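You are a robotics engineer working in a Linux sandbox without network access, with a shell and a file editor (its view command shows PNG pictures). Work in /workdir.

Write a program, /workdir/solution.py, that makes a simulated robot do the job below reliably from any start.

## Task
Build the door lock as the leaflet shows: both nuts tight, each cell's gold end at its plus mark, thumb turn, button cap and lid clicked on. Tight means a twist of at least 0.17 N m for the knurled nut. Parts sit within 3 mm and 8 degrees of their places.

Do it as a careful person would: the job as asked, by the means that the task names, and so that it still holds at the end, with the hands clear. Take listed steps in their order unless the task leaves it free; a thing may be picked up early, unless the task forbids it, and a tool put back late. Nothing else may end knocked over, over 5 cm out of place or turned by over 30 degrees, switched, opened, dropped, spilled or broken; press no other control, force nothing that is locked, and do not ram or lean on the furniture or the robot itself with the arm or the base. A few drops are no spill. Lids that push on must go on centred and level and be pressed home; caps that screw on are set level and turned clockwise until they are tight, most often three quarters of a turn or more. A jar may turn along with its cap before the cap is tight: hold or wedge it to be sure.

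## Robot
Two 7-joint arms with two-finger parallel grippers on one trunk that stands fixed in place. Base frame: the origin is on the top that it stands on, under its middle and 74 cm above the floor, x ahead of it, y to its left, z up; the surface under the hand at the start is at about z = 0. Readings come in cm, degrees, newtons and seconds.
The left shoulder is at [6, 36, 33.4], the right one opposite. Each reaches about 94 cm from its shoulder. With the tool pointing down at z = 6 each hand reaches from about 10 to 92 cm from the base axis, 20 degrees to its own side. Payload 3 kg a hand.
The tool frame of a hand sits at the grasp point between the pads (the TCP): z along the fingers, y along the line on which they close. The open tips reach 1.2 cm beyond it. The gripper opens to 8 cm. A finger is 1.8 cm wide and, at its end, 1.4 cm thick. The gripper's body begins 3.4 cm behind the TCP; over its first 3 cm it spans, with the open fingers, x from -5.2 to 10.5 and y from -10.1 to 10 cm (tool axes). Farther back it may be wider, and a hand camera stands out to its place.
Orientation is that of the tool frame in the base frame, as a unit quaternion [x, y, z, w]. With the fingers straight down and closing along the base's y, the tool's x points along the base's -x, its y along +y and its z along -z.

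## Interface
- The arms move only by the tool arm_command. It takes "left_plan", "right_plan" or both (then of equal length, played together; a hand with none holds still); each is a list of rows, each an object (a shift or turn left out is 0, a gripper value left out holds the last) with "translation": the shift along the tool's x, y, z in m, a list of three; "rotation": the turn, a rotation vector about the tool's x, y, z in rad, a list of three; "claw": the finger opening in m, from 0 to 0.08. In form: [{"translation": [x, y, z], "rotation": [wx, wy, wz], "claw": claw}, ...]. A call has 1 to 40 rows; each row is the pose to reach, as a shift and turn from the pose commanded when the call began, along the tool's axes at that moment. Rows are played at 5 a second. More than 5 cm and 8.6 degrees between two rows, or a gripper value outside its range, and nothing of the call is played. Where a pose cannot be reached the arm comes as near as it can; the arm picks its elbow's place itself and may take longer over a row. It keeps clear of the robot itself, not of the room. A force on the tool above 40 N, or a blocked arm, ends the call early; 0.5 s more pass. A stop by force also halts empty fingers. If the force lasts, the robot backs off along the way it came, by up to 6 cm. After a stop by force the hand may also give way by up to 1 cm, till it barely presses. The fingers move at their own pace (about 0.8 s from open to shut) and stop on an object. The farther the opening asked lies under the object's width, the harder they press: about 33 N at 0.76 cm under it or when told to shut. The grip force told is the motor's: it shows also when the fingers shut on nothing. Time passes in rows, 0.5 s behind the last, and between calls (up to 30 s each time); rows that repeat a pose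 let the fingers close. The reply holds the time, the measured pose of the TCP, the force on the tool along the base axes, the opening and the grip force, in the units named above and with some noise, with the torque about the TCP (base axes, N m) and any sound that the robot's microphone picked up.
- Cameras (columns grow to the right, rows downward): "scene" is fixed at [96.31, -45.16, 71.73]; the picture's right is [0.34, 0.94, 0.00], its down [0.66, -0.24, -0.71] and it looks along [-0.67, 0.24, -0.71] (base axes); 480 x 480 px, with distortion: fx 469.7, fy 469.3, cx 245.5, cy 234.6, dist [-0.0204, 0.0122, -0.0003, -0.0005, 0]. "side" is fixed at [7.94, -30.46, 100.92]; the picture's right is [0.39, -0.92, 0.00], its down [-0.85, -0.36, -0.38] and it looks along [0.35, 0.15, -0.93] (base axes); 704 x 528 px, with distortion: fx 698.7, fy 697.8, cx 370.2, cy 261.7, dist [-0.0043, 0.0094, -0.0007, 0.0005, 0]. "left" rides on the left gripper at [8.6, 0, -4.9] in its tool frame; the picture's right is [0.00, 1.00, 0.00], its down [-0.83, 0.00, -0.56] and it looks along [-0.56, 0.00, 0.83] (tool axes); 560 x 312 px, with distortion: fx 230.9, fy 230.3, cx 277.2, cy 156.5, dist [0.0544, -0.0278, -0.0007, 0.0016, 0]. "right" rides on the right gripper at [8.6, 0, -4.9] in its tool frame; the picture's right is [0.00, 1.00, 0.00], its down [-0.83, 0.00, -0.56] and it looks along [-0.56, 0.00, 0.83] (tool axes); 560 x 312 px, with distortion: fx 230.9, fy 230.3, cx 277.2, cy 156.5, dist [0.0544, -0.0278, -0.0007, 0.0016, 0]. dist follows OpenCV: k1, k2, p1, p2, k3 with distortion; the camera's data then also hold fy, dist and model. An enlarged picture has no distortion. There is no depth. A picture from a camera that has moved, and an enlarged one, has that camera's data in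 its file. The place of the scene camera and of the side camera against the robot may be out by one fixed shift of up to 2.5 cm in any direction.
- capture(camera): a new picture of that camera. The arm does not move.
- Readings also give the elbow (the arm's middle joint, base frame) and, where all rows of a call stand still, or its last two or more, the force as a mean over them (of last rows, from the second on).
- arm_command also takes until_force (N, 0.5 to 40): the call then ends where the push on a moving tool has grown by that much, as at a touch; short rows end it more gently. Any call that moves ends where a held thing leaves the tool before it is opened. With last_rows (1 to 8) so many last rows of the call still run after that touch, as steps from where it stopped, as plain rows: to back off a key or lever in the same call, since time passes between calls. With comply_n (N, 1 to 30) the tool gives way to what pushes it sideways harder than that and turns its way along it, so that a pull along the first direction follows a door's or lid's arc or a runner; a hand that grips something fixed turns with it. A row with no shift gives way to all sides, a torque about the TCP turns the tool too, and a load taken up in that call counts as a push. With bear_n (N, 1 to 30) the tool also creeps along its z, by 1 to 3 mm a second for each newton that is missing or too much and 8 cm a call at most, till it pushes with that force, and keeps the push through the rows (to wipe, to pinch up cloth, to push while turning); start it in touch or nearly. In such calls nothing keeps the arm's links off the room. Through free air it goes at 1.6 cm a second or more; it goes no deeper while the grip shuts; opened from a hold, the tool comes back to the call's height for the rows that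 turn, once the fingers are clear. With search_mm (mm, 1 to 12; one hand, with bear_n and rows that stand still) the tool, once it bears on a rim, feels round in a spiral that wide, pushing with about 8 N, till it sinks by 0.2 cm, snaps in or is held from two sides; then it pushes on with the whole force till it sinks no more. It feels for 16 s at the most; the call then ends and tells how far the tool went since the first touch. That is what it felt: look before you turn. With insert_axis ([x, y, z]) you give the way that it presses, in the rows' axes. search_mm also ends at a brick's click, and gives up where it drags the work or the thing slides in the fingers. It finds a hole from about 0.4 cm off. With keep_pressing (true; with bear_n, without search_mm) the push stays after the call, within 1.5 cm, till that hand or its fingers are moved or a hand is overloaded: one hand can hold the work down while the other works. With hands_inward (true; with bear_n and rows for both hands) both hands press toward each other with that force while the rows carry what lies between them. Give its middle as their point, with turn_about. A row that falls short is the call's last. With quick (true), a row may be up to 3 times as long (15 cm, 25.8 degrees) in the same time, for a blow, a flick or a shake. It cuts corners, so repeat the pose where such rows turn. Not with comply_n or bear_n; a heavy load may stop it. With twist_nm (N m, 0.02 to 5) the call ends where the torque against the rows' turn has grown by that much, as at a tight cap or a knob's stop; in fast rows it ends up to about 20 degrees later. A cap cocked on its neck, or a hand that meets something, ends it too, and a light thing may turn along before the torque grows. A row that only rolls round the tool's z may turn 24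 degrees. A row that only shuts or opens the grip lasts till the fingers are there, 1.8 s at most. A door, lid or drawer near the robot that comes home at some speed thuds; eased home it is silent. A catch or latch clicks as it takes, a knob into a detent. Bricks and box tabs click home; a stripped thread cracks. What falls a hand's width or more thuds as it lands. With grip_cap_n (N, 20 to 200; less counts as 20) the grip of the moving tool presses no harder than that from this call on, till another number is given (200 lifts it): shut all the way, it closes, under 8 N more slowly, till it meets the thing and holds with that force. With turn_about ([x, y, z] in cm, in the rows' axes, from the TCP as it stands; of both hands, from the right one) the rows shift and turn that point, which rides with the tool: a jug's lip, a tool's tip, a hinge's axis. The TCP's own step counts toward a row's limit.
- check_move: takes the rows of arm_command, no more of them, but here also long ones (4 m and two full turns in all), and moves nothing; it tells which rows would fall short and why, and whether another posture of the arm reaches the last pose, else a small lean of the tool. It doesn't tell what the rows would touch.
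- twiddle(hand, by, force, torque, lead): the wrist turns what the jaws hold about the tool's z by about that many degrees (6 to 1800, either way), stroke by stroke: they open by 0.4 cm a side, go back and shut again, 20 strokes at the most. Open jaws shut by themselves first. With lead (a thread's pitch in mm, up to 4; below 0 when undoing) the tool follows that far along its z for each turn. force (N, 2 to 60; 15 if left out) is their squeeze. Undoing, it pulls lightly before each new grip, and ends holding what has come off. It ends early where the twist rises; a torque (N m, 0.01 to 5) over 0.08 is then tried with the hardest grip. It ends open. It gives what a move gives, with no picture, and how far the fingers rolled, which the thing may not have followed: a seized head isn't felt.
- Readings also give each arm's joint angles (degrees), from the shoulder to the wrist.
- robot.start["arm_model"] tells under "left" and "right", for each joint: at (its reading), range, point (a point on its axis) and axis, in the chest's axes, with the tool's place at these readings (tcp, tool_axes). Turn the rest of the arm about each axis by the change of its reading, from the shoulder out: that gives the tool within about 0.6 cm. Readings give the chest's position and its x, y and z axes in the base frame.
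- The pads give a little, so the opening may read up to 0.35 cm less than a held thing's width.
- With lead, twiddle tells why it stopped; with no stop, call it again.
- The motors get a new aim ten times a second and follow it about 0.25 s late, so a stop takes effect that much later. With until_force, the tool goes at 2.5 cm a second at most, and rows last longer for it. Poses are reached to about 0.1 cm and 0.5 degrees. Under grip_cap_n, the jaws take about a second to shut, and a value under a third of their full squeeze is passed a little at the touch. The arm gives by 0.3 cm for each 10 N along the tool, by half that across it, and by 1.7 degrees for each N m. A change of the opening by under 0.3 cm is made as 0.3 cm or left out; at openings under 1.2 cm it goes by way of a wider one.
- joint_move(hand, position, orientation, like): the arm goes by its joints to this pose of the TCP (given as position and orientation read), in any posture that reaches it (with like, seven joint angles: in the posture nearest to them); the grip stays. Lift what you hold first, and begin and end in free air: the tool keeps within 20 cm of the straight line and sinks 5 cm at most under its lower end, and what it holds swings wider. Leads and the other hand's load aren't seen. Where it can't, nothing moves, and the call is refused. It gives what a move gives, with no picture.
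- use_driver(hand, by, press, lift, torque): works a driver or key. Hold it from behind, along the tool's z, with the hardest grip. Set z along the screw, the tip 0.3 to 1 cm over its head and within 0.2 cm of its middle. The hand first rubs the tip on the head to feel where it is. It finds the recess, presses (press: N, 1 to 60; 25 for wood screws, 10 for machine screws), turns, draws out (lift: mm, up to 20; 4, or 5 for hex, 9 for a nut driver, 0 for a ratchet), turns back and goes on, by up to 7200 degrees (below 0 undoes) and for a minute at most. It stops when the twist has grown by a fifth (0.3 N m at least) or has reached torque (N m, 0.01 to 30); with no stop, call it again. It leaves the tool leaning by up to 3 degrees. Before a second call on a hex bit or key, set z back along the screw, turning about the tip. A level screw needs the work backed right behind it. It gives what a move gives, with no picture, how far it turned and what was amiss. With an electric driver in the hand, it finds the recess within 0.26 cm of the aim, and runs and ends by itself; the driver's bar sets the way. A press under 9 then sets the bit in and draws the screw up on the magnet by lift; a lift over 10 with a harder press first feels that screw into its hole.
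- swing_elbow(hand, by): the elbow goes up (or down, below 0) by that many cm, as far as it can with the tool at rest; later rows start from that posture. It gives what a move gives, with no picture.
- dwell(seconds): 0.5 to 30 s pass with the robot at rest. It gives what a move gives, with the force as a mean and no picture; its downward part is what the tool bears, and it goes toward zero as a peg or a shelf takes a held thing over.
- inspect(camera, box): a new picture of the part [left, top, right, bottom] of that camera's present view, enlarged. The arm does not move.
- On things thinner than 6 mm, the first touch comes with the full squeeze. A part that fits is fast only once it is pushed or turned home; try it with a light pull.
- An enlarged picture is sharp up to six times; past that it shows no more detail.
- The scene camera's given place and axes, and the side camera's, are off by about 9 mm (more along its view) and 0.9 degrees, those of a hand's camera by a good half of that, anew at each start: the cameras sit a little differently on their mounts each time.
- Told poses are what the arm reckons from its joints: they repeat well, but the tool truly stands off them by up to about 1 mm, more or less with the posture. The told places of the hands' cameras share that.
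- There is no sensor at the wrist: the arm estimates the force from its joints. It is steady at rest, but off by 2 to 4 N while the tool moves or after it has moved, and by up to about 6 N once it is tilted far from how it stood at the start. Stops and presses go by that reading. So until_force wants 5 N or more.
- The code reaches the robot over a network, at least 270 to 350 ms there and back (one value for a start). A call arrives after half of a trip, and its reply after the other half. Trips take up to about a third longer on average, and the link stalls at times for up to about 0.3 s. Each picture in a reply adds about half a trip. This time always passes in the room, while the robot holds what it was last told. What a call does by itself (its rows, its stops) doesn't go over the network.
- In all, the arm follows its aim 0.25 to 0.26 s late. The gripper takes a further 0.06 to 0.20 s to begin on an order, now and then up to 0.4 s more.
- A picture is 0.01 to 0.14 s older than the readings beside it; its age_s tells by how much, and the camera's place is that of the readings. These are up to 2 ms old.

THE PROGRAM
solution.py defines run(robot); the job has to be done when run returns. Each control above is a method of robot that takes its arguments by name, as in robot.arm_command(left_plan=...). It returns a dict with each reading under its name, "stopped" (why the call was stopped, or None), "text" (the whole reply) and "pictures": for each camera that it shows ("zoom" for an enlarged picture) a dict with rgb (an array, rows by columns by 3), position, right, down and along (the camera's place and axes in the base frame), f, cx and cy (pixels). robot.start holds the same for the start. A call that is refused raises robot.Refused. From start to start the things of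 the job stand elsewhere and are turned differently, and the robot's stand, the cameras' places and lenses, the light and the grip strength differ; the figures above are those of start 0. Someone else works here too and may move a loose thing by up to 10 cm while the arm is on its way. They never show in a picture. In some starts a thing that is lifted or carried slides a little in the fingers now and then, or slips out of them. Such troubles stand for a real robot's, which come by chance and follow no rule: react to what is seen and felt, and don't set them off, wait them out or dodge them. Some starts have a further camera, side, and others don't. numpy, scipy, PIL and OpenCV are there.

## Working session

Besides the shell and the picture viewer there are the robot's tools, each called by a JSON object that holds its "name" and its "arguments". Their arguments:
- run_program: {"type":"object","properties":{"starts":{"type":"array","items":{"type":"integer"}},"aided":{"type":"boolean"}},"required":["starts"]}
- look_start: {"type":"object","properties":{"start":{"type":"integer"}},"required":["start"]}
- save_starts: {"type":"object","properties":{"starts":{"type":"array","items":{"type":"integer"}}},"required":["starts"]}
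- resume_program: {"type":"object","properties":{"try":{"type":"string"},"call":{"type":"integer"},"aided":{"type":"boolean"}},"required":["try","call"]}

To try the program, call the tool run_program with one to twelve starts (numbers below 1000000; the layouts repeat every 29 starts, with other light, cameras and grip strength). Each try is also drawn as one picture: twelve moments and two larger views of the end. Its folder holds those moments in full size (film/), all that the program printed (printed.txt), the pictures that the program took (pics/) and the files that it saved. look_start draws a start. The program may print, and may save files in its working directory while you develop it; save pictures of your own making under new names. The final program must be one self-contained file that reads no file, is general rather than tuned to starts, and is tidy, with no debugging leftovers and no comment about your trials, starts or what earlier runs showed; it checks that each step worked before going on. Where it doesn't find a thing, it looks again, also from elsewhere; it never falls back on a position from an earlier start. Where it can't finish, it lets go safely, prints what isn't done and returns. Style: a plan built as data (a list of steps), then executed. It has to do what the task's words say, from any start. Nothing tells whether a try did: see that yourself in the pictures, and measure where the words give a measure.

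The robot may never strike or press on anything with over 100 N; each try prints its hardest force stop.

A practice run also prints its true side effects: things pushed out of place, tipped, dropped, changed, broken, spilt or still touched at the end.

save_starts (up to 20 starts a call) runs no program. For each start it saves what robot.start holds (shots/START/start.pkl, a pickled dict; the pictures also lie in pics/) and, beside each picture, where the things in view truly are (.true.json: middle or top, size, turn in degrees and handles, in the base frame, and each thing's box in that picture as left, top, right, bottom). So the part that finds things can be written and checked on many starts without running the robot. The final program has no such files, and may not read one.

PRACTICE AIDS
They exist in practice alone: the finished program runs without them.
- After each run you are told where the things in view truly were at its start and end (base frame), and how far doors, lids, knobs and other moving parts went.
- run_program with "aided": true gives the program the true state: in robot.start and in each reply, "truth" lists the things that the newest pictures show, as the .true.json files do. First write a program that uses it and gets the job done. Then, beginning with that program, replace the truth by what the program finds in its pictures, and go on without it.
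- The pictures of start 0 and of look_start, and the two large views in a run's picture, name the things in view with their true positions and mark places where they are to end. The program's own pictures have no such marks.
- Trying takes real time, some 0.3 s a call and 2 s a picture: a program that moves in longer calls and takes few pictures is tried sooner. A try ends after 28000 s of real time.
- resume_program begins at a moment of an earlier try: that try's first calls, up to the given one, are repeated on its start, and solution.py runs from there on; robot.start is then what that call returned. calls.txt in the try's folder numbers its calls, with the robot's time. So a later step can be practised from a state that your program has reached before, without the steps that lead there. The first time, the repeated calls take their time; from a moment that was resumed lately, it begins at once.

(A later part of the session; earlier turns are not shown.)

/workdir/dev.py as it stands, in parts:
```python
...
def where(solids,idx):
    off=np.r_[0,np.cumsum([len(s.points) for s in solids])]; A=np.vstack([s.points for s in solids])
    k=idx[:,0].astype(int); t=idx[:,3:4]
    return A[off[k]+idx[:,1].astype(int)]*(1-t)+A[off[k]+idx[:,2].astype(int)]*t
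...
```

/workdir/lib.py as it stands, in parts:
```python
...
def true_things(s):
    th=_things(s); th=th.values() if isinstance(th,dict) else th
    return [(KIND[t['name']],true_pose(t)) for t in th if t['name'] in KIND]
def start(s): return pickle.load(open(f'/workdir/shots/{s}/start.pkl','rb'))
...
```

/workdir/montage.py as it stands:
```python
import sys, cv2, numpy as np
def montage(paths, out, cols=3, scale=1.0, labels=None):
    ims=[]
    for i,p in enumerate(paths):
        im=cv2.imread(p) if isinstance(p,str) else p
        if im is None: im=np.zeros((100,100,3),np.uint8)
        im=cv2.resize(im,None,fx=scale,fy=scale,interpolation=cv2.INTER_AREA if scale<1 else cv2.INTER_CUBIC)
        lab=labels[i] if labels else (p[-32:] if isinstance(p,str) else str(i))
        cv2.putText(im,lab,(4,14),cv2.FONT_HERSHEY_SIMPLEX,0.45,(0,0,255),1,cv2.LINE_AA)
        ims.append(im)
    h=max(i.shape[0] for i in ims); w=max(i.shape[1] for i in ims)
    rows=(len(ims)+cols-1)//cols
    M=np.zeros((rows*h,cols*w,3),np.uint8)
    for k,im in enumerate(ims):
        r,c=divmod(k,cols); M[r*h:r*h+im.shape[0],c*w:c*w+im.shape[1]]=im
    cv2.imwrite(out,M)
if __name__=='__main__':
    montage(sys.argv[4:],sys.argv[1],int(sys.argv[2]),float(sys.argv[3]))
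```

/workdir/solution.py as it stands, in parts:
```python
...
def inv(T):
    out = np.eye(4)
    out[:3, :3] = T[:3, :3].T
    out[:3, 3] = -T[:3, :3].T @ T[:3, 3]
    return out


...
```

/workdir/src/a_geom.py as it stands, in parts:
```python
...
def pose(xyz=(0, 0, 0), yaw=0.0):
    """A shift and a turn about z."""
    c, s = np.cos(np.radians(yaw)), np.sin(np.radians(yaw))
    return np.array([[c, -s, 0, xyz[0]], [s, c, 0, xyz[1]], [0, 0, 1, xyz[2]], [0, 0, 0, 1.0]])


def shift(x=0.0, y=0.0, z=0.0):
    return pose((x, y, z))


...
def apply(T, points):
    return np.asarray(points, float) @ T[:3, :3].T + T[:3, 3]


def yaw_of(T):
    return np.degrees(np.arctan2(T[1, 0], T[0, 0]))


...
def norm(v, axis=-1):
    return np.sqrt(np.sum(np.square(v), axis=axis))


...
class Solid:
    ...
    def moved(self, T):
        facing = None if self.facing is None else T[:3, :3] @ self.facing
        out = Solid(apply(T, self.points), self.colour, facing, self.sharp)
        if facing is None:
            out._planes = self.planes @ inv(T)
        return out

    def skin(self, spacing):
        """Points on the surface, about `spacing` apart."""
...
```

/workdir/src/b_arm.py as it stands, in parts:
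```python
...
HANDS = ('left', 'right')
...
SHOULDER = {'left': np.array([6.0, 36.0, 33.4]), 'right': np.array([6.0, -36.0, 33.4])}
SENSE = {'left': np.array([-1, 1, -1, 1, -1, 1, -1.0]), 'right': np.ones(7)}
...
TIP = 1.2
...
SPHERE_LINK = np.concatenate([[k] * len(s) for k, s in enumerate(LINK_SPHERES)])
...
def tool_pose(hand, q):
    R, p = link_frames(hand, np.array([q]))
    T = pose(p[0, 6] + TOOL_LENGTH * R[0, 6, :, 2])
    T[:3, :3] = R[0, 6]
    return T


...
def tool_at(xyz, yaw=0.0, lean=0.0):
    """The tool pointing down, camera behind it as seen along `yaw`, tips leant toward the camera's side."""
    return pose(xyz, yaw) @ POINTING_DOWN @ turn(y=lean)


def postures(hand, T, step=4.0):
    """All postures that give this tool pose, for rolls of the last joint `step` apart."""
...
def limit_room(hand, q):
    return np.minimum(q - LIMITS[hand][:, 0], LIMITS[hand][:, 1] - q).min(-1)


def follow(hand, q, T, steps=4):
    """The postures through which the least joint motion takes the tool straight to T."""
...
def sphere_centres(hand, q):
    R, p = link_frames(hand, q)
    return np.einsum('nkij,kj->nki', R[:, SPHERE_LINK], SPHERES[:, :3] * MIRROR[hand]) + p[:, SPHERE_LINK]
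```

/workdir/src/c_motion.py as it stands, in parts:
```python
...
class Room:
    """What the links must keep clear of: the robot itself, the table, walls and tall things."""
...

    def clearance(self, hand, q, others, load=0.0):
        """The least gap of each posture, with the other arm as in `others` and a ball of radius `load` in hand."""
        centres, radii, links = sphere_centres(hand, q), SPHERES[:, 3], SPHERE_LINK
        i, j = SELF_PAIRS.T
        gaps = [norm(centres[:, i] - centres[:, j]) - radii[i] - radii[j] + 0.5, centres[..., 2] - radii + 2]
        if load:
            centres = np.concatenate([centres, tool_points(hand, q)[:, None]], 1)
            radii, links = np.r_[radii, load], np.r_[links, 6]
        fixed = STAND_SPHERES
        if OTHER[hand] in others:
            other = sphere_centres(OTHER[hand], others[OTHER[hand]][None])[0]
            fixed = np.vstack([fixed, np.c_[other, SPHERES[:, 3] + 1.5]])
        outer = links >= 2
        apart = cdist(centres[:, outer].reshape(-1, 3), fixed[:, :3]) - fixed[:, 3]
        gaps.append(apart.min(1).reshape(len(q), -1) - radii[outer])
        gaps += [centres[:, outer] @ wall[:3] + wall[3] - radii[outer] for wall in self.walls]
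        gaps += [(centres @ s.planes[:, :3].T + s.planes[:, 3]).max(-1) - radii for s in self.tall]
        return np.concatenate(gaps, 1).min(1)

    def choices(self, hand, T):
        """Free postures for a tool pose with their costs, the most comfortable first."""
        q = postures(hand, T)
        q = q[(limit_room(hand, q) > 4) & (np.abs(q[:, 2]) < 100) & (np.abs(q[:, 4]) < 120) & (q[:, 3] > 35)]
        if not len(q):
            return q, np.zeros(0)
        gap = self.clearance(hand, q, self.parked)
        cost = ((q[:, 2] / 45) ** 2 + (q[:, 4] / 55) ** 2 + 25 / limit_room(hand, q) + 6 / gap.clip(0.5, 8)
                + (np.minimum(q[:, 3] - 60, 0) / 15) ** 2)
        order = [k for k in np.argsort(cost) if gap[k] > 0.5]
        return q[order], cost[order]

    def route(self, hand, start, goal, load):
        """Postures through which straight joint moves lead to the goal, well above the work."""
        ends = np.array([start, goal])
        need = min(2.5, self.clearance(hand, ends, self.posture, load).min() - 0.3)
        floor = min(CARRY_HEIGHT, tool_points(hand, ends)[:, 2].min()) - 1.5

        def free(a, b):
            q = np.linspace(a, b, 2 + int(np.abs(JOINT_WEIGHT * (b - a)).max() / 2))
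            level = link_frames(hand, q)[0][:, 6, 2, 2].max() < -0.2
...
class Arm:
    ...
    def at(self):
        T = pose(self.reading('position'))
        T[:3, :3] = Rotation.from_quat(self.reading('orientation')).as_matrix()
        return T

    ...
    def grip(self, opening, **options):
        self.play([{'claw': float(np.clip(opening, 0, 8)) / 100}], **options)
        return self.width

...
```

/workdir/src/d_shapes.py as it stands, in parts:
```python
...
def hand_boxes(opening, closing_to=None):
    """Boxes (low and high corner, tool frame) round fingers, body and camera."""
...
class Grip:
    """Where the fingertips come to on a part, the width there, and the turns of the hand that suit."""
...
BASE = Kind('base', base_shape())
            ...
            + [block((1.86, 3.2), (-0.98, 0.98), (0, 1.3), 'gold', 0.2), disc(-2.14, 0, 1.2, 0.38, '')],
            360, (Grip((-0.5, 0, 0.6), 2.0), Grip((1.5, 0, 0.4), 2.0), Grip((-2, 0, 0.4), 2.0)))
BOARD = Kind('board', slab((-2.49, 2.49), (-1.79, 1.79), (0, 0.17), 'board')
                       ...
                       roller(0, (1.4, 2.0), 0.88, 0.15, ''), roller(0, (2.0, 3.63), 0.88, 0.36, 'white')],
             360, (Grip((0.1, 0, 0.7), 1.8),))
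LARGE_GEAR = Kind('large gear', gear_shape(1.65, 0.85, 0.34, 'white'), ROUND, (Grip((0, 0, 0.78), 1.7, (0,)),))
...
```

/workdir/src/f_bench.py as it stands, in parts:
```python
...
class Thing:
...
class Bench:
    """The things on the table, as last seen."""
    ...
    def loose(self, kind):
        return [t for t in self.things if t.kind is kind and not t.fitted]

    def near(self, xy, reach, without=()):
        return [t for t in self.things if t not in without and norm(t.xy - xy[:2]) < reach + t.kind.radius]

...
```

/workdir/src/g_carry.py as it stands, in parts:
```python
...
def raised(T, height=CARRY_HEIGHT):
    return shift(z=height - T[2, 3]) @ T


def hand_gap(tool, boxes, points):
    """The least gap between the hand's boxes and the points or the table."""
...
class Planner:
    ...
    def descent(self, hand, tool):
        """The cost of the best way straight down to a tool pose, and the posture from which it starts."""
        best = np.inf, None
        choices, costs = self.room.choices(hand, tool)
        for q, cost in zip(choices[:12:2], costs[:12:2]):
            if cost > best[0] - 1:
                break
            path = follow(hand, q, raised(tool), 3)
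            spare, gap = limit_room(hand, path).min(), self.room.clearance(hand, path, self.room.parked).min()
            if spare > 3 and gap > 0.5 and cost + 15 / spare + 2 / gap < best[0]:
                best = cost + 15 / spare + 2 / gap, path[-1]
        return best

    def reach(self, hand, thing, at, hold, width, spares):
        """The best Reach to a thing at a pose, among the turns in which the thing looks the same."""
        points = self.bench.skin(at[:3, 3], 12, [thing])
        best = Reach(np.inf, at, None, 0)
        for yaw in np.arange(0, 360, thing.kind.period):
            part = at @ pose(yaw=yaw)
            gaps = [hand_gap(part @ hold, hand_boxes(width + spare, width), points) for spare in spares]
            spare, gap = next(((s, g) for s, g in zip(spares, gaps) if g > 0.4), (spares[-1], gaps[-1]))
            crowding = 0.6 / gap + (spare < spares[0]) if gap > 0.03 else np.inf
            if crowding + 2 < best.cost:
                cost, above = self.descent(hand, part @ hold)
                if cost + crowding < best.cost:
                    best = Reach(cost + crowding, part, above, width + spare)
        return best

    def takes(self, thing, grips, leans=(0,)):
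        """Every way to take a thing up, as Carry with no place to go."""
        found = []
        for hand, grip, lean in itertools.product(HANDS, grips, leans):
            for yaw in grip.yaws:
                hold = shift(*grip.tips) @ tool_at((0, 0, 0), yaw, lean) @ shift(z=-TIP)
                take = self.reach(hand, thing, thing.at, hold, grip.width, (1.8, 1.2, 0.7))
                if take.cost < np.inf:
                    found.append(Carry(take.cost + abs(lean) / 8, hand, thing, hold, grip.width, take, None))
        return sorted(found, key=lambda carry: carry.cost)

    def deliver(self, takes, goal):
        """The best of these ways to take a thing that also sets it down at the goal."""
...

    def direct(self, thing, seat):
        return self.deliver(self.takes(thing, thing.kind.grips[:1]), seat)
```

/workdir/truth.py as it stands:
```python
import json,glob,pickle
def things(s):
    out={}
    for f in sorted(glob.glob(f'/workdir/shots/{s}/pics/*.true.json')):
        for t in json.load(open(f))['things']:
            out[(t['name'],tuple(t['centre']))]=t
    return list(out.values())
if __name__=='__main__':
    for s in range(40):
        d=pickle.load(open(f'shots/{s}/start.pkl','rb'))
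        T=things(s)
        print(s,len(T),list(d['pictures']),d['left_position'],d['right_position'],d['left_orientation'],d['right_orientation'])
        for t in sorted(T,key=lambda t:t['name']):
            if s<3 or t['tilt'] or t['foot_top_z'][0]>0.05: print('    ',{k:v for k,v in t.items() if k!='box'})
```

```bash
cd /workdir; cat > src/i_steps.py <<'EOF'


# ---------------------------------------------------------------- the leaflet's steps

@dataclass
class Step:
    """A part and its seat in the base's frame.

    The part meets its guides `entry` above the seat and is let go `stop` above it. `finish` is what makes it fast.
    """
    kind: Kind
    seat: np.ndarray
    entry: float
    finish: str = ''
    stop: float = 0.0


COVER_SEAT = shift(4.3, 0, DECK)
COVER_TOP = DECK + 3.4


def leaflet_steps(plus_ends):
    """The plan, for a holder with its plus marks at these ends (1 or -1 along y)."""
    return [*(Step(CELL, pose((x, 0, DECK), 90 - 90 * end), 1.0, 'press', 0.5) for x, end in zip(SLOTS, plus_ends)),
            Step(BUZZER, shift(*RING, DECK), 0.4),
            Step(BOLT, shift(BOLT_PIN[0] + 2.14, BOLT_PIN[1], DECK), 1.05),
            Step(BOARD, shift(1.3, -3.22, 2.12), 0.75),
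            Step(MOTOR, shift(*CRADLE, DECK), 0.4),
            Step(LARGE_GEAR, shift(*SPINDLE, 2.12), 4.55),
            Step(SMALL_GEAR, shift(*POST, 2.12), 1.75),
            Step(COVER, COVER_SEAT, 5.1),
            *(Step(NUT, shift(*stud, COVER_TOP), 0.9, 'screw', 0.6) for stud in STUDS),
            Step(CAP, COVER_SEAT @ shift(*STEM, 3.4), 0.65, 'press'),
            Step(TURN, shift(*SPINDLE, DECK + 4.5), 0.6, 'press'),
            Step(LID, shift(-6.3, 0, DECK), 3.4, 'press')]
EOF
python - <<'EOF'
s=open('/workdir/src/c_motion.py').read()
s=s.replace('''    def clearance(self, hand, q, others''','''    def furnish(self, base, leaflet):
        """Sets the walls behind and beside the work, and a place for each arm to wait that is far from the work."""
        feet = apply(inv(base), list(SHOULDER.values()))[:, 0]
        back = apply(inv(base), leaflet[:3, 3])[1] + 17
        self.walls = np.array([(0, -1, 0, back), (1, 0, 0, max(64, 14 - feet.min())),
                               (-1, 0, 0, max(64, 14 + feet.max()))]) @ inv(base)
        self.tall = [LEAFLET_STAND.moved(leaflet)]
        work = apply(base, list(itertools.product(range(-40, 41, 10), range(-20, 31, 10), (10, 25, 40))))
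        self.parked, parked = {}, {}
        for hand in HANDS:
            foot = SHOULDER[hand] * [1, 1, 0]
            theirs = work[norm((work - foot)[:, :2]) > 30]
            options = []
            for way, out, height in itertools.product(range(-135, 136, 15), (26, 36), (40, 55)):
                q, cost = self.choices(hand, tool_at(foot + apply(pose(yaw=way), [out, 0, height]), way))
                if len(q) and self.clearance(hand, q[:1], {})[0] > 3:
                    gap = cdist(sphere_centres(hand, q[:1])[0, SPHERE_LINK >= 2], theirs).min()
                    options.append((cost[0] + abs(way) / 30 - min(gap, 25), q[0]))
            parked[hand] = min(options, key=lambda option: option[0], default=(0, self.posture[hand]))[1]
        self.parked = parked

    def clearance(self, hand, q, others''',1)
open('/workdir/src/c_motion.py','w').write(s)
EOF
cat > t_plan.py <<'EOF'
from lib import *
P=pickle.load(open('plates.pkl','rb'))
def world(s):
    B=pose(P[s][:3,3],round(yaw_of(P[s])/45)*45)
    room=Room(); d=start(s)
    for h in HANDS: room.posture[h]=np.array(d[h+'_joint angles'])*SENSE[h]
    room.furnish(B,B@shift(2.3,25.7))
    bench=Bench(); bench.things=[Thing(BASE,B,True)]+[Thing(k,T) for k,T in true_things(s)]
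    return B,room,bench
if __name__=='__main__':
  for s in map(int,sys.argv[1:]):
    t=time.time(); B,room,bench=world(s); pl=Planner(room,bench)
    print(s,B[:2,3].round(),yaw_of(B).round(),[tool_pose(h,q)[:3,3].round().tolist() for h,q in room.parked.items()],round(time.time()-t,1),end=': ')
    for st in leaflet_steps((1,-1,1,-1)):
        L=bench.loose(st.kind)
        if not L: print(st.kind.name,'?',end=', '); continue
        cs=[c for c in (pl.direct(t,B@st.seat@shift(z=st.stop)) for t in L) if c]
        if cs:
            c=min(cs,key=lambda c:c.cost); print(f'{st.kind.name[:5]} {c.hand[0]} {c.take.cost:.0f}+{c.put.cost:.0f}',end=', '); th=c.thing
        else: th=L[0]; print(st.kind.name.upper(),th.xy.round(),len(pl.takes(th,st.kind.grips[:1])),end=', ')
        th.at=B@st.seat; th.fitted=True
    print(round(time.time()-t,1))
EOF
python t_plan.py 0 1 2 3 4 5
```

```text
0 [ 31. -16.] -45.0 [[37.0, 18.0, 55.0], [24.0, -67.0, 55.0]] 0.2: cell l 3+13, cell l 10+13, cell l 11+13, cell l 13+13, buzze l 3+8, bolt l 8+11, board l 6+3, MOTOR [10.  5.] 0, large l 7+4, small r 4+8, cover r 2+7, nut r 2+10, nut r 3+4, butto r 3+16, thumb l 2+3, lid l 6+3, 7.2
1 [ 31. -24.] -90.0 [[42.0, 36.0, 55.0], [31.0, -29.0, 55.0]] 0.2: cell l 3+13, cell l 3+13, cell l 7+13, CELL [ 52. -13.] 0, buzze l 3+8, BOLT [ 31. -42.] 0, board l 3+4, motor l 9+5, large l 5+4, small l 2+5, COVER [ 54. -60.] 24, nut r 6+16, NUT [ 33. -50.] 0, BUTTON CAP [ 44. -36.] 1, THUMB TURN [ 40. -55.] 1, lid l 3+2, 8.7
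2 [ 31. -24.] -90.0 [[42.0, 36.0, 55.0], [31.0, -29.0, 55.0]] 0.2: cell l 3+13, cell l 3+13, cell l 3+13, cell l 4+15, buzze l 12+8, BOLT [ 22. -62.] 0, board l 5+3, motor l 3+5, large l 4+4, small l 8+5, COVER [ 45. -54.] 23, nut r 7+16, NUT [ 25. -46.] 0, BUTTON CAP [ 38. -39.] 1, thumb l 8+3, LID [ 46. -39.] 1, 8.9
3 [ 31. -16.] -45.0 [[37.0, 18.0, 55.0], [24.0, -67.0, 55.0]] 0.2: cell l 3+13, cell l 6+13, CELL [15. -6.] 0, CELL [41.  5.] 0, buzze r 3+9, BOLT [ 31. -30.] 0, BOARD [ 12. -23.] 0, MOTOR [34.  8.] 0, large r 4+8, small l 3+5, cover r 2+7, nut l 2+2, nut r 3+4, butto l 3+3, thumb l 9+3, lid l 3+3, 7.9
4 [ 31. -17.] -45.0 [[37.0, 18.0, 55.0], [24.0, -67.0, 55.0]] 0.2: cell l 8+13, cell r 4+20, CELL [31. -2.] 0, CELL [33. 12.] 0, BUZZER [ 32. -29.] 0, BOLT [ 20. -25.] 0, board l 7+3, MOTOR [13.  4.] 0, large l 7+4, small l 4+5, cover r 2+7, nut l 3+2, nut l 5+2, butto l 5+3, thumb l 5+3, lid l 3+3, 9.3
5 [ 35. -20.] -45.0 [[37.0, 18.0, 55.0], [32.0, -36.0, 55.0]] 0.2: cell l 5+13, cell l 7+13, cell r 2+19, CELL [42.  2.] 0, buzze l 3+7, bolt l 4+11, board l 6+3, MOTOR [ 15. -19.] 0, large r 3+7, small l 4+5, cover r 2+5, nut r 3+8, nut r 3+4, butto l 3+3, thumb l 6+3, lid l 3+2, 8.4
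```

```bash
cd /workdir; python - <<'EOF'
s=open('/workdir/src/c_motion.py').read()
a=s.index("        work = apply(base, list(itertools.product(range(-40"); b=s.index("            parked[hand] = min(")
s=s[:a]+'''        work = apply(base, list(itertools.product(range(-40, 41, 10), range(-20, 31, 10), [0])))[:, :2]
        self.parked, parked = {}, {}
        for hand in HANDS:
            foot = SHOULDER[hand] * [1, 1, 0]
            theirs = work[norm(work - foot[:2]) > 25]
            options = []
            for way, out in itertools.product(range(-135, 136, 15), (26, 33)):
                q, cost = self.choices(hand, tool_at(foot + apply(pose(yaw=way), [out, 0, 45]), way))
                if len(q) and self.clearance(hand, q[:1], {})[0] > 4:
                    gaps = cdist(sphere_centres(hand, q[:1])[0, :, :2], theirs).min(1)
                    options.append((cost[0] + abs(way) / 30 - np.minimum(gaps, 30).mean(), q[0]))
'''+s[b:]
open('/workdir/src/c_motion.py','w').write(s)
EOF
python t_plan.py $(seq 0 14) > o1.txt & python t_plan.py $(seq 15 28) > o2.txt; wait; cat o1.txt o2.txt | python -c "
import sys,re
for l in sys.stdin:
    h,t=l.split(': ',1); print(h, [x for x in t.split(', ') if x[:3].isupper() or '?' in x], [x for x in t.split(', ') if (m:=re.search(r' (\d+)\+(\d+)',x)) and (int(m[1])>12 or int(m[2])>17)])"
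```

```text
0 [ 31. -16.] -45.0 [[35.0, 19.0, 45.0], [-10.0, -65.0, 45.0]] 0.1 ['MOTOR [10.  5.] 0'] ['cell l 13+13']
1 [ 31. -24.] -90.0 [[31.0, 29.0, 45.0], [-17.0, -59.0, 45.0]] 0.1 ['CELL [ 52. -13.] 0', 'BOLT [ 31. -42.] 0', 'COVER [ 54. -60.] 24', 'NUT [ 33. -50.] 0', 'BUTTON CAP [ 44. -36.] 1', 'THUMB TURN [ 40. -55.] 1'] []
2 [ 31. -24.] -90.0 [[31.0, 29.0, 45.0], [-17.0, -59.0, 45.0]] 0.1 ['BUZZER [ 19. -31.] 0', 'BOLT [ 22. -62.] 0', 'COVER [ 45. -54.] 23', 'NUT [ 25. -46.] 0', 'BUTTON CAP [ 38. -39.] 1', 'THUMB TURN [ 31. -40.] 0', 'LID [ 46. -39.] 1'] []
3 [ 31. -16.] -45.0 [[35.0, 19.0, 45.0], [-10.0, -65.0, 45.0]] 0.1 ['CELL [15. -6.] 0', 'CELL [41.  5.] 0', 'BOLT [ 31. -30.] 0', 'BOARD [ 12. -23.] 0', 'MOTOR [34.  8.] 0'] []
4 [ 31. -17.] -45.0 [[35.0, 19.0, 45.0], [-10.0, -65.0, 45.0]] 0.1 ['CELL [31. -2.] 0', 'CELL [33. 12.] 0', 'BUZZER [ 32. -29.] 0', 'BOLT [ 20. -25.] 0', 'MOTOR [13.  4.] 0'] ['cell r 4+20']
5 [ 35. -20.] -45.0 [[35.0, 19.0, 45.0], [-3.0, -68.0, 45.0]] 0.1 ['CELL [42.  2.] 0', 'MOTOR [ 15. -19.] 0'] ['cell r 3+19']
6 [ 31. -17.] -45.0 [[35.0, 19.0, 45.0], [-10.0, -65.0, 45.0]] 0.1 ['BUZZER [ 27. -25.] 0', 'BOLT [ 33. -38.] 0', 'BOARD [ 10. -10.] 0', 'MOTOR [  6. -17.] 0'] ['cell l 16+13']
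7 [ 31. -17.] -45.0 [[35.0, 19.0, 45.0], [-10.0, -65.0, 45.0]] 0.1 ['BOARD [19.  8.] 2', 'LARGE GEAR [ 22. -26.] 0', 'SMALL GEAR [ 17. -20.] 0', 'THUMB TURN [ 49. -24.] 0'] ['cell l 15+13']
8 [40. 26.] -135.0 [[-10.0, 65.0, 45.0], [35.0, -20.0, 45.0]] 0.1 ['CELL [60. 16.] 0', 'MOTOR [25. 37.] 0', 'COVER [19. 19.] 0'] ['small l 19+8']
9 [ 26. -19.] -90.0 [[31.0, 29.0, 45.0], [-17.0, -59.0, 45.0]] 0.1 ['CELL [ 36. -13.] 0', 'BUZZER [ 13. -20.] 0', 'BOLT [ 28. -41.] 0', 'BOARD [51. 12.] 4', 'MOTOR [16.  8.] 0', 'COVER [ 42. -59.] 24', 'NUT [ 20. -47.] 0', 'NUT [ 37. -41.] 1', 'BUTTON CAP [ 20. -35.] 0', 'THUMB TURN [ 47. -36.] 0'] []
10 [ 26. -19.] -90.0 [[31.0, 29.0, 45.0], [-17.0, -59.0, 45.0]] 0.1 ['CELL [46. -1.] 0', 'buzzer ?', 'BOLT [ 25. -40.] 0', 'BOARD [52.  7.] 0', 'LARGE GEAR [21. 14.] 1', 'SMALL GEAR [ 13. -17.] 0', 'COVER [ 43. -60.] 23', 'NUT [ 31. -54.] 0', 'BUTTON CAP [ 39. -37.] 1', 'THUMB TURN [ 41. -42.] 1'] []
11 [ 25. -19.] -90.0 [[31.0, 29.0, 45.0], [-17.0, -59.0, 45.0]] 0.1 ['CELL [47.  1.] 0', 'BOLT [ 10. -21.] 0', 'BOARD [35.  8.] 4', 'MOTOR [23. -3.] 0', 'LARGE GEAR [30. 26.] 1', 'COVER [ 53. -52.] 15', 'NUT [ 20. -39.] 0', 'NUT [ 37. -51.] 1', 'BUTTON CAP [ 38. -30.] 2', 'THUMB TURN [ 48. -38.] 0'] ['cell l 13+14']
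12 [ 31. -16.] -45.0 [[35.0, 19.0, 45.0], [-10.0, -65.0, 45.0]] 0.1 ['CELL [36. 10.] 0', 'CELL [31. -2.] 0', 'BUZZER [48.  0.] 0', 'BOARD [31. 22.] 2', 'MOTOR [11. -6.] 0'] []
13 [ 31. -16.] -45.0 [[35.0, 19.0, 45.0], [-10.0, -65.0, 45.0]] 0.1 ['CELL [38.  8.] 0', 'CELL [47. -1.] 0', 'BOARD [ 18. -24.] 0', 'MOTOR [16.  3.] 0'] []
14 [ 31. -16.] -45.0 [[35.0, 19.0, 45.0], [-10.0, -65.0, 45.0]] 0.1 ['BOLT [ 48. -24.] 0', 'BOARD [13. -2.] 0', 'MOTOR [ 25. -22.] 0', 'SMALL GEAR [  5. -19.] 0', 'THUMB TURN [ 61. -13.] 0'] ['cell l 14+13']
15 [ 31. -16.] -45.0 [[35.0, 19.0, 45.0], [-3.0, -68.0, 45.0]] 0.1 ['CELL [37.  8.] 0', 'CELL [41.  4.] 0', 'BOARD [ 16. -16.] 0', 'SMALL GEAR [ 12. -25.] 0', 'THUMB TURN [ 50. -18.] 0'] ['cell r 4+19']
16 [40. 26.] -135.0 [[-10.0, 65.0, 45.0], [35.0, -20.0, 45.0]] 0.1 ['CELL [62. 18.] 0', 'CELL [57. 16.] 0', 'THUMB TURN [41. -4.] 0'] []
17 [ 31. -17.] -45.0 [[35.0, 19.0, 45.0], [-10.0, -65.0, 45.0]] 0.1 ['CELL [24. -2.] 0', 'BUZZER [ 19. -26.] 0', 'MOTOR [15. -3.] 0', 'SMALL GEAR [ 20. -22.] 0', 'BUTTON CAP [ 44. -17.] 0'] ['cell r 4+20']
18 [40. 25.] -135.0 [[-10.0, 65.0, 45.0], [35.0, -20.0, 45.0]] 0.1 ['CELL [70. 27.] 0', 'BUZZER [33. 12.] 0', 'BOLT [30. 38.] 0'] []
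19 [ 31. -16.] -45.0 [[35.0, 19.0, 45.0], [-10.0, -65.0, 45.0]] 0.1 ['CELL [30.  1.] 0', 'CELL [32. -2.] 0', 'BOLT [ 60. -18.] 0', 'BOARD [14. 13.] 2', 'MOTOR [9. 3.] 0', 'LARGE GEAR [ 20. -20.] 0', 'THUMB TURN [ 48. -22.] 0'] []
20 [ 31. -16.] -45.0 [[35.0, 19.0, 45.0], [-3.0, -68.0, 45.0]] 0.1 ['CELL [31. -2.] 0', 'CELL [42.  1.] 0', 'BOARD [12. -1.] 0', 'MOTOR [14. 21.] 0', 'SMALL GEAR [35. -8.] 0'] ['cell r 4+19']
21 [ 31. -16.] -45.0 [[35.0, 19.0, 45.0], [-3.0, -68.0, 45.0]] 0.1 ['CELL [24.  1.] 0', 'BOARD [24. 12.] 2', 'MOTOR [ 11. -13.] 0'] []
22 [ 26. -19.] -90.0 [[31.0, 29.0, 45.0], [-17.0, -59.0, 45.0]] 0.1 ['BUZZER [ 44. -38.] 1', 'BOLT [  5. -24.] 0', 'BOARD [29.  4.] 4', 'LARGE GEAR [ 16. -25.] 0', 'COVER [ 35. -55.] 24', 'NUT [ 13. -58.] 0', 'BUTTON CAP [ 40. -30.] 2', 'THUMB TURN [ 42. -44.] 1'] []
23 [ 31. -16.] -45.0 [[35.0, 19.0, 45.0], [-3.0, -68.0, 45.0]] 0.1 ['CELL [10.  0.] 0', 'BOLT [ 20. -24.] 0', 'BOARD [  8. -15.] 0'] []
24 [ 31. -16.] -45.0 [[35.0, 19.0, 45.0], [-10.0, -65.0, 45.0]] 0.1 ['CELL [15. -5.] 0', 'CELL [31. -2.] 0', 'BOLT [ 36. -40.] 0', 'BOARD [15.  8.] 1', 'SMALL GEAR [17. 20.] 0', 'NUT [ 30. -47.] 0'] []
25 [ 31. -16.] -45.0 [[35.0, 19.0, 45.0], [-10.0, -65.0, 45.0]] 0.1 ['CELL [34. -5.] 0', 'BOLT [ 20. -26.] 0', 'BOARD [21. 13.] 2', 'SMALL GEAR [  8. -19.] 0', 'NUT [ 34. -39.] 0'] []
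26 [ 31. -16.] -45.0 [[35.0, 19.0, 45.0], [-10.0, -65.0, 45.0]] 0.1 ['CELL [21. -4.] 0', 'CELL [36. 11.] 0', 'BUZZER [ 20. -22.] 0', 'MOTOR [11. 10.] 0'] ['cell l 13+13', 'board l 14+3', 'thumb l 15+3']
27 [ 31. -16.] -45.0 [[35.0, 19.0, 45.0], [-10.0, -65.0, 45.0]] 0.1 ['CELL [38.  8.] 0', 'CELL [36. -8.] 0', 'BOARD [17. 22.] 0', 'MOTOR [44. -1.] 0', 'NUT [ 27. -40.] 0'] []
28 [ 30. -24.] -90.0 [[31.0, 29.0, 45.0], [-17.0, -59.0, 45.0]] 0.1 ['CELL [ 51. -20.] 0', 'BUZZER [ 23. -45.] 0', 'BOLT [ 12. -20.] 0', 'COVER [ 45. -64.] 24', 'NUT [ 33. -49.] 0', 'NUT [ 18. -56.] 0', 'THUMB TURN [ 38. -50.] 1'] ['butto l 23+4']
```

```bash
cd /workdir; cat > t_why.py <<'EOF'
from t_plan import *
for s,xy in[(1,(33,-50)),(1,(31,-42)),(1,(52,-13)),(3,(41,5)),(3,(34,8)),(3,(15,-6)),(7,(49,-24)),(12,(48,0)),(14,(61,-13)),(20,(35,-8)),(8,(19,19))]:
    B,room,bench=world(s); pl=Planner(room,bench)
    th=min(bench.things,key=lambda t:norm(t.xy-xy)); g=th.kind.grips[0]; print(s,th.kind.name,th.xy, [(t.kind.name,norm(t.xy-th.xy).round(1)) for t in bench.near(th.xy,4,[th])])
    pts=bench.skin(th.xy,12,[th])
    for h in HANDS:
        out=[]
        for y in (g.yaws if len(g.yaws)>1 else np.arange(0,360,max(th.kind.period,60)))[:6]:
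            T=th.at@shift(*g.tips)@tool_at((0,0,0),y)@shift(z=-TIP)
            q=postures(h,T); c,cost=room.choices(h,T)
            out.append(f'{hand_gap(T,hand_boxes(g.width+.7,g.width),pts):.1f}/{len(q)}/{len(c)}/{pl.descent(h,T)[0]:.0f}')
        print('   ',h,out)
EOF
python t_why.py
python - <<'EOF'
import sys; sys.path.insert(0,'/workdir')
from t_plan import *
B,room,bench=world(1); pl=Planner(room,bench)
for r in(18,21,24,27,30,33):
    print(r,[f'{pl.descent("right",tool_at((6+r,-36,1.8),y))[0]:.0f}/{len(room.choices("right",tool_at((6+r,-36,1.8),y))[0])}' for y in range(0,360,30)])
EOF
```

```text
1 nut [ 33.  -50.2] []
    left ['1.7/0/0/inf', '1.7/0/0/inf', '1.7/0/0/inf', '1.7/0/0/inf', '1.7/0/0/inf', '1.7/0/0/inf']
    right ['1.7/84/37/inf', '1.7/90/37/inf', '1.7/87/39/inf', '1.7/89/45/inf', '1.7/99/48/inf', '1.7/81/44/inf']
1 bolt [ 31.1 -42.2] [('base', np.float64(18.4))]
    left ['1.2/0/0/inf', '1.8/0/0/inf']
    right ['1.2/89/26/inf', '1.8/105/38/inf']
1 cell [ 51.6 -13.3] []
    left ['1.7/14/0/inf', '1.7/27/0/inf']
    right ['1.7/40/0/inf', '1.7/29/0/inf']
3 cell [41.   4.9] [('motor', np.float64(7.6))]
    left ['1.6/40/0/inf', '1.6/40/0/inf']
    right ['1.6/37/0/inf', '1.6/37/0/inf']
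3 motor [33.83478611  7.55472527] []
    left ['2.1/59/0/inf', '2.1/59/0/inf']
    right ['2.1/41/0/inf', '2.1/28/0/inf']
3 cell [15.  -5.9] [('base', np.float64(19.4))]
    left ['1.7/55/0/inf', '1.7/56/0/inf']
    right ['1.7/88/0/inf', '1.7/91/0/inf']
7 thumb turn [ 48.7 -23.6] [('base', np.float64(18.9)), ('buzzer', np.float64(4.5))]
    left ['-0.3/11/5/5', '-0.3/24/14/2']
    right ['-0.3/54/28/3', '-0.3/47/17/5']
12 buzzer [47.7  0.2] [('lid', np.float64(8.5))]
    left ['1.8/32/0/inf', '1.3/32/0/inf', '1.1/32/0/inf', '1.8/28/0/inf', '1.3/21/0/inf', '1.1/32/0/inf']
    right ['1.8/22/0/inf', '1.3/22/0/inf', '1.1/32/0/inf', '1.8/32/0/inf', '1.3/32/0/inf', '1.1/32/0/inf']
14 thumb turn [ 60.8 -13.4] []
    left ['2.8/14/0/inf', '2.8/22/0/inf']
    right ['2.8/35/0/inf', '2.8/29/0/inf']
20 small gear [34.9 -8. ] [('base', np.float64(8.9))]
    left ['-0.4/36/21/2', '-0.3/36/21/2', '-0.4/36/21/2', '-0.4/36/21/2', '-0.3/23/10/4', '-0.4/24/15/2']
    right ['-0.4/76/29/3', '-0.3/62/18/4', '-0.4/66/18/3', '-0.4/76/29/3', '-0.3/62/29/3', '-0.4/61/29/3']
8 cover [19.1 18.9] []
    left ['6.3/64/9/inf', '6.1/58/11/inf', '5.4/75/11/inf', '4.6/79/11/inf', '4.0/82/10/inf', '3.6/71/11/inf']
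    right ['6.3/41/19/inf', '6.1/40/20/inf', '5.4/38/20/inf', '4.6/32/19/inf', '4.0/25/15/inf', '3.6/24/12/inf']
18 ['inf/0', 'inf/0', 'inf/0', 'inf/0', 'inf/0', 'inf/0', 'inf/0', 'inf/0', 'inf/0', 'inf/0', 'inf/0', 'inf/0']
21 ['inf/10', 'inf/10', 'inf/10', 'inf/10', 'inf/7', 'inf/5', 'inf/10', 'inf/10', 'inf/10', 'inf/10', 'inf/5', 'inf/7']
24 ['inf/26', 'inf/25', 'inf/26', 'inf/25', 'inf/21', 'inf/14', 'inf/22', 'inf/25', 'inf/26', 'inf/21', 'inf/14', 'inf/20']
27 ['inf/48', 'inf/49', 'inf/48', 'inf/49', 'inf/42', 'inf/32', 'inf/39', 'inf/49', 'inf/48', 'inf/37', 'inf/30', 'inf/43']
30 ['inf/47', 'inf/47', 'inf/47', 'inf/47', 'inf/42', 'inf/41', 'inf/36', 'inf/36', 'inf/36', 'inf/34', 'inf/40', 'inf/42']
33 ['6/38', '6/39', '6/39', '6/38', '6/36', '6/36', '6/29', 'inf/28', 'inf/28', '6/28', '6/35', '6/36']
```

```bash
cd /workdir; python - <<'EOF'
s=open('/workdir/src/c_motion.py').read()
a=s.index("    def choices(self"); b=s.index("    def route(self")
s=s[:a]+'''    def strain(self, hand, q):
        """How awkward each posture is; infinite where it is out of range or too near to something."""
        spare, gap = limit_room(hand, q), self.clearance(hand, q, self.parked)
        cost = ((q[:, 2] / 50) ** 2 + (q[:, 4] / 60) ** 2 + 25 / spare.clip(1) + 6 / gap.clip(0.5, 8)
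                + (np.minimum(q[:, 3] - 60, 0) / 15) ** 2)
        return np.where((spare > 3) & (gap > 0.7), cost, np.inf)

    def choices(self, hand, T):
        """Free postures for a tool pose with their costs, the most comfortable first."""
        q = postures(hand, T)
        q = q[(limit_room(hand, q) > 4) & (np.abs(q[:, 2]) < 100) & (np.abs(q[:, 4]) < 120) & (q[:, 3] > 35)]
        cost = self.strain(hand, q) if len(q) else np.zeros(0)
        order = np.argsort(cost)[:np.isfinite(cost).sum()]
        return q[order], cost[order]

'''+s[b:]
open('/workdir/src/c_motion.py','w').write(s)
s=open('/workdir/src/g_carry.py').read()
s=s.replace('''    return shift(z=height - T[2, 3]) @ T
''','''    """The tool drawn back along its own axis to this height."""
    return T @ shift(z=(height - T[2, 3]) / T[2, 2])
''')
a=s.index("        best = np.inf, None\n"); b=s.index("    def reach(self")
s=s[:a]+'''        best = np.inf, None
        if len(self.room.choices(hand, tool)[0]):
            choices, costs = self.room.choices(hand, raised(tool))
            for q, cost in zip(choices[:18:3], costs[:18:3]):
                if cost < best[0] - 1:
                    best = min(best, (self.room.strain(hand, follow(hand, q, tool, 3)).max(), q), key=lambda b: b[0])
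        return best

'''+s[b:]
s=s.replace('''        return self.deliver(self.takes(thing, thing.kind.grips[:1]), seat)
''','''        return self.deliver(self.takes(thing, thing.kind.grips[:1]), seat)

    def free_spots(self, thing):
        """Clear places on the table near the base, the best for both hands first."""
        base = self.bench.first(BASE).at
        spots = apply(base, list(itertools.product(range(-42, 43, 3), range(-15, 19, 3), [0])))
        others = self.bench.skin(base[:3, 3], 70, [thing])
        clear = cdist(spots[:, :2], others[::3, :2]).min(1) - thing.kind.radius
        awkward = sum(np.abs(norm((spots - s)[:, :2]) - 50) for s in SHOULDER.values()) / 6 - np.minimum(clear, 6)
        chosen = []
        for k in np.argsort(awkward):
            if clear[k] > 2 and all(norm(spots[k] - spot) > 7 for spot in chosen):
                chosen.append(spots[k])
        return chosen

    def relay(self, thing, seat):
        """A Carry to a free place from which the thing can be taken to its seat."""
        for leans in ((0,), (-15, 15), (-30, 30), (-45, 45)):
            takes = self.takes(thing, thing.kind.grips, leans)[:6]
            best = None
            for count, spot in enumerate(self.free_spots(thing)[:12] if takes else []):
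                for yaw in np.arange(0, thing.kind.period, 45):
                    there = pose(spot, yaw + yaw_of(seat))
                    first = self.deliver(takes, there)
                    if first and (best is None or first.cost + 6 < best.cost):
                        second = self.direct(thing, seat, there)
                        if second and (best is None or first.cost + second.take.cost < best.cost):
                            best = replace(first, cost=first.cost + second.take.cost)
                if best and best.cost < 16 + 3 * count:
                    break
            if best:
                return best
        return None
''')
s=s.replace('''    def takes(self, thing, grips, leans=(0,)):
        """Every way to take a thing up, as Carry with no place to go."""''','''    def takes(self, thing, grips, leans=(0,), at=None):
        """Every way to take a thing up, where it is or `at` another pose, as Carry with no place to go."""''')
s=s.replace("self.reach(hand, thing, thing.at, hold,","self.reach(hand, thing, thing.at if at is None else at, hold,")
s=s.replace('''    def direct(self, thing, seat):
        return self.deliver(self.takes(thing, thing.kind.grips[:1]), seat)''','''    def direct(self, thing, seat, at=None):
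        return self.deliver(self.takes(thing, thing.kind.grips[:1], at=at), seat)''')
s=s.replace("hold = shift(*grip.tips) @ tool_at((0, 0, 0), yaw, lean) @ shift(z=-TIP)","""lift = max(0, 0.25 + 0.9 * np.sin(np.radians(abs(lean))) - grip.tips[2])
                hold = shift(*grip.tips) @ tool_at((0, 0, lift), yaw, lean) @ shift(z=-TIP)""")
open('/workdir/src/g_carry.py','w').write(s)
s=open('/workdir/src/d_shapes.py').read()
s=s.replace("Grip((1.5, 0, 0.4), 2.0), Grip((-2, 0, 0.4), 2.0)))","Grip((1.5, 0, 0.4), 2.0), Grip((-2, 0, 0.4), 2.0),\n                  Grip((0, 0, 0.4), 6.4, (90, 270))))")
s=s.replace("360, (Grip((0.1, 0, 0.7), 1.8),))","360, (Grip((0.1, 0, 0.7), 1.8), Grip((1.1, 0, 0.4), 5.0, (90, 270))))")
open('/workdir/src/d_shapes.py','w').write(s)
s=open('t_plan.py').read()
s=s.replace("""else: th=L[0]; print(st.kind.name.upper(),th.xy.round(),len(pl.takes(th,st.kind.grips[:1])),end=', ')""","""else:
            th=L[0]; t1=time.time(); c=pl.relay(th,B@st.seat@shift(z=st.stop))
            print(st.kind.name.upper(),apply(inv(B),th.at[:3,3])[:2].round(),c and f'{c.hand[0]} {c.cost:.0f} w{c.width} lean{np.degrees(np.arccos(-c.hold[2,2])):.0f} {time.time()-t1:.0f}s',end=', ')""")
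open('t_plan.py','w').write(s)
EOF
cat > showplan.sh <<'EOF'
python t_plan.py $(seq 0 14) > o1.txt & python t_plan.py $(seq 15 28) > o2.txt; wait; cat o1.txt o2.txt | python -c "
import sys,re
for l in sys.stdin:
    h,t=l.split(': ',1); print(h.split()[0], [x for x in t.split(', ') if x[:3].isupper() or '?' in x], [x for x in t.split(', ') if (m:=re.search(r' (\d+)\+(\d+)',x)) and (int(m[1])>12 or int(m[2])>17)],t.split(', ')[-1].strip())"
EOF
timeout 570 bash showplan.sh
```

```text
0 ['MOTOR [-30.  -0.] r 25 w5.0 lean45 1s'] [] 5.8
1 ['CELL [-11.  21.] r 8 w1.4 lean0 0s', 'BOLT [18.  0.] l 11 w2.0 lean15 1s', 'COVER [37. 23.] r 5 w4.2 lean0 1s', 'BUTTON CAP [12. 13.] r 7 w1.9 lean0 1s', 'THUMB TURN [31.  9.] r 6 w0.9 lean0 0s'] [] 8.8
2 ['BUZZER [  8. -12.] l 20 w1.4 lean15 1s', 'BOLT [38. -9.] r 15 w2.0 lean0 0s', 'COVER [30. 14.] r 5 w4.2 lean0 1s', 'NUT [22. -6.] r 17 w2.4 lean15 2s', 'BUTTON CAP [15.  7.] r 15 w1.9 lean0 1s', 'THUMB TURN [16.  0.] r 20 w0.9 lean15 1s'] [] 10.6
3 ['CELL [-19.  -4.] r 15 w1.4 lean0 0s', 'CELL [-8. 22.] r 16 w5.0 lean15 1s', 'BOLT [  9. -10.] l 19 w6.4 lean0 1s', 'BOARD [ -9. -18.] l 17 w1.4 lean15 0s', 'MOTOR [-15.  19.] l 12 w5.0 lean0 0s'] [] 7.8
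4 ['CELL [-11.  10.] l 9 w1.4 lean0 1s', 'CELL [-18.  21.] l 13 w1.4 lean0 1s', 'BUZZER [ 9. -8.] None', 'BOLT [ -2. -14.] l 14 w6.4 lean15 1s', 'MOTOR [-27.   2.] r 13 w1.8 lean15 0s'] ['cell r 4+19'] 10.7
5 ['CELL [-11.  21.] r 12 w1.4 lean0 0s', 'MOTOR [-14. -13.] l 13 w1.8 lean15 0s'] ['cell r 3+19'] 6.5
6 ['CELL [-12.  22.] r 14 w5.0 lean15 1s', 'BUZZER [ 3. -8.] None', 'BOARD [-20. -10.] l 14 w1.9 lean0 0s', 'MOTOR [-18. -18.] l 16 w1.8 lean15 0s'] [] 8.5
7 ['CELL [-12.  23.] r 13 w5.0 lean15 0s', 'LARGE GEAR [  1. -13.] l 11 w1.7 lean15 2s', 'SMALL GEAR [ -8. -12.] l 10 w1.3 lean15 2s', 'THUMB TURN [17.  7.] l 8 w3.4 lean0 0s'] ['cell r 5+20'] 11.0
8 ['CELL [-7. 20.] l 9 w1.4 lean0 1s', 'MOTOR [  3. -19.] r 16 w1.8 lean15 0s', 'COVER [ 20. -10.] r 12 w4.2 lean15 1s'] ['small l 18+7'] 7.4
9 ['CELL [-6. 10.] l 7 w1.4 lean0 0s', 'BUZZER [  1. -13.] l 10 w1.4 lean15 1s', 'BOLT [22.  2.] None', 'BOARD [-31.  25.] None', 'MOTOR [-27. -10.] r 12 w5.0 lean0 0s', 'COVER [40. 16.] r 6 w4.2 lean0 1s', 'NUT [28. -6.] r 18 w2.4 lean30 1s', 'NUT [22. 12.] r 12 w2.4 lean0 1s', 'BUTTON CAP [16. -6.] None', 'THUMB TURN [17. 21.] r 11 w3.4 lean0 0s'] [] 52.7
10 ['CELL [-18.  20.] l 8 w1.4 lean0 0s', 'buzzer ?', 'BOLT [21. -0.] None', 'BOARD [-25.  26.] None', 'LARGE GEAR [-32.  -5.] r 6 w1.7 lean0 1s', 'SMALL GEAR [ -2. -12.] l 9 w1.3 lean15 2s', 'COVER [41. 17.] r 6 w4.2 lean0 1s', 'NUT [35.  5.] r 14 w2.4 lean0 1s', 'BUTTON CAP [18. 13.] None', 'THUMB TURN [23. 16.] r 8 w3.4 lean0 0s'] [] 75.2
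11 ['CELL [-20.  22.] r 10 w1.4 lean0 0s', 'CELL [-5. 22.] l 17 w5.0 lean15 1s', 'BOLT [  2. -15.] None', 'BOARD [-27.  10.] None', 'MOTOR [-15.  -3.] r 9 w5.0 lean0 0s', 'LARGE GEAR [-45.   4.] r 10 w1.7 lean0 1s', 'COVER [33. 28.] r 6 w4.2 lean0 1s', 'NUT [20. -6.] l 16 w2.4 lean30 2s', 'NUT [32. 11.] r 9 w2.4 lean0 1s', 'BUTTON CAP [12. 12.] None', 'THUMB TURN [19. 23.] r 15 w0.9 lean15 0s'] [] 76.0
12 ['CELL [-16.  22.] r 14 w1.4 lean15 1s', 'CELL [-10.  10.] l 11 w1.4 lean0 1s', 'BUZZER [-0. 23.] r 13 w1.4 lean15 2s', 'BOARD [-28.  27.] r 10 w1.4 lean0 0s', 'MOTOR [-21.  -7.] l 19 w1.8 lean15 1s'] [] 9.4
13 ['CELL [-12.  22.] l 18 w1.4 lean15 1s', 'CELL [ 0. 22.] l 16 w5.0 lean30 1s', 'BOARD [ -5. -15.] l 12 w1.9 lean15 1s', 'MOTOR [-25.   3.] r 14 w5.0 lean0 0s'] [] 7.6
14 ['CELL [-10.  22.] r 14 w5.0 lean15 1s', 'BOLT [17.  7.] l 10 w6.4 lean0 1s', 'BOARD [-23.  -3.] r 16 w1.9 lean15 0s', 'MOTOR [-0. -9.] l 29 w5.0 lean15 1s', 'SMALL GEAR [-16. -20.] l 11 w1.3 lean15 1s', 'THUMB TURN [19. 23.] r 11 w3.4 lean15 0s'] [] 8.9
15 ['CELL [-13.  21.] r 16 w1.4 lean0 0s', 'CELL [-8. 21.] r 10 w1.4 lean0 0s', 'BOARD [-11. -10.] l 14 w1.4 lean15 1s', 'SMALL GEAR [ -8. -20.] l 12 w1.3 lean15 1s', 'THUMB TURN [14. 12.] r 8 w3.4 lean0 0s'] ['cell r 4+19'] 7.0
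16 ['CELL [-10.  21.] l 12 w1.4 lean0 0s', 'CELL [-5. 19.] l 9 w1.4 lean0 0s', 'THUMB TURN [20. 21.] l 10 w3.4 lean0 0s'] [] 6.2
17 ['CELL [-15.   5.] r 21 w1.4 lean0 1s', 'BUZZER [ -2. -16.] l 11 w1.4 lean15 1s', 'MOTOR [-21.  -2.] r 13 w5.0 lean0 0s', 'SMALL GEAR [ -4. -12.] l 10 w1.3 lean15 2s', 'BUTTON CAP [9. 9.] l 19 w1.9 lean15 4s'] ['cell r 5+19'] 13.5
18 ['CELL [-22.  20.] l 9 w1.4 lean0 0s', 'BUZZER [14.  5.] None', 'BOLT [ -2. -16.] r 15 w6.4 lean15 1s'] [] 9.3
19 ['CELL [-13.  11.] r 11 w1.4 lean0 1s', 'CELL [-9. 11.] l 8 w1.4 lean0 1s', 'BOLT [21. 20.] r 8 w6.4 lean0 0s', 'MOTOR [-29.  -2.] None', 'LARGE GEAR [ -5. -10.] l 9 w1.7 lean15 2s', 'THUMB TURN [15.  8.] l 11 w3.4 lean0 0s'] [] 9.7
20 ['CELL [-10.   9.] r 14 w1.4 lean0 1s', 'CELL [-4. 20.] r 12 w1.4 lean0 1s', 'BOARD [-24.  -3.] l 21 w1.9 lean45 0s', 'MOTOR [-38.  13.] r 11 w1.8 lean15 0s', 'SMALL GEAR [-3.  8.] l 24 w1.3 lean15 4s'] ['cell r 4+18'] 11.2
21 ['CELL [-17.   6.] r 9 w1.4 lean0 1s', 'MOTOR [-16. -13.] l 14 w1.8 lean15 0s'] [] 7.1
22 ['BUZZER [20. 19.] r 7 w1.4 lean0 1s', 'BOLT [  5. -21.] None', 'BOARD [-22.   3.] None', 'LARGE GEAR [ 7. -9.] l 13 w1.7 lean15 2s', 'COVER [36. 10.] r 7 w4.2 lean0 1s', 'NUT [ 39. -13.] r 17 w2.4 lean15 1s', 'BUTTON CAP [12. 14.] None', 'THUMB TURN [25. 17.] r 8 w0.9 lean0 0s'] [] 71.8
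23 ['CELL [-26.  -3.] l 27 w1.4 lean45 1s', 'BOLT [ -2. -13.] l 14 w2.0 lean0 0s', 'BOARD [-17. -15.] l 17 w1.9 lean15 1s'] [] 8.6
24 ['CELL [-20.  -3.] l 16 w1.4 lean0 1s', 'CELL [-10.  11.] r 11 w1.4 lean0 1s', 'SMALL GEAR [-35.  16.] r 9 w1.3 lean15 1s', 'NUT [ 20. -22.] r 13 w2.4 lean15 2s'] [] 9.2
25 ['CELL [-6. 10.] l 9 w1.4 lean0 1s', 'BOLT [ -1. -15.] l 14 w2.0 lean15 1s', 'SMALL GEAR [-15. -18.] l 10 w1.3 lean15 1s'] [] 7.4
26 ['CELL [-16.   1.] l 9 w1.4 lean0 1s', 'CELL [-16.  23.] r 13 w5.0 lean15 0s', 'BUZZER [ -3. -12.] l 10 w1.4 lean15 2s', 'MOTOR [-33.   4.] r 13 w5.0 lean0 0s', 'THUMB TURN [ 9. 23.] r 11 w0.9 lean15 0s'] [] 8.3
27 ['CELL [-13.  22.] r 17 w5.0 lean15 0s', 'CELL [-2. 10.] r 11 w1.4 lean0 1s', 'BOARD [-37.  17.] r 12 w1.9 lean15 0s', 'MOTOR [-2. 20.] l 12 w5.0 lean0 0s', 'NUT [ 14. -20.] l 12 w2.4 lean15 2s'] ['bolt r 3+19'] 8.3
28 ['CELL [-3. 21.] r 9 w1.4 lean0 0s', 'BUZZER [21. -7.] r 15 w1.4 lean30 2s', 'BOLT [ -3. -19.] l 10 w2.0 lean15 0s', 'COVER [41. 15.] r 5 w4.2 lean0 1s', 'NUT [ 32. -13.] r 17 w2.4 lean15 1s', 'THUMB TURN [27.  8.] r 7 w3.4 lean0 0s'] ['butto l 23+5'] 8.7
```

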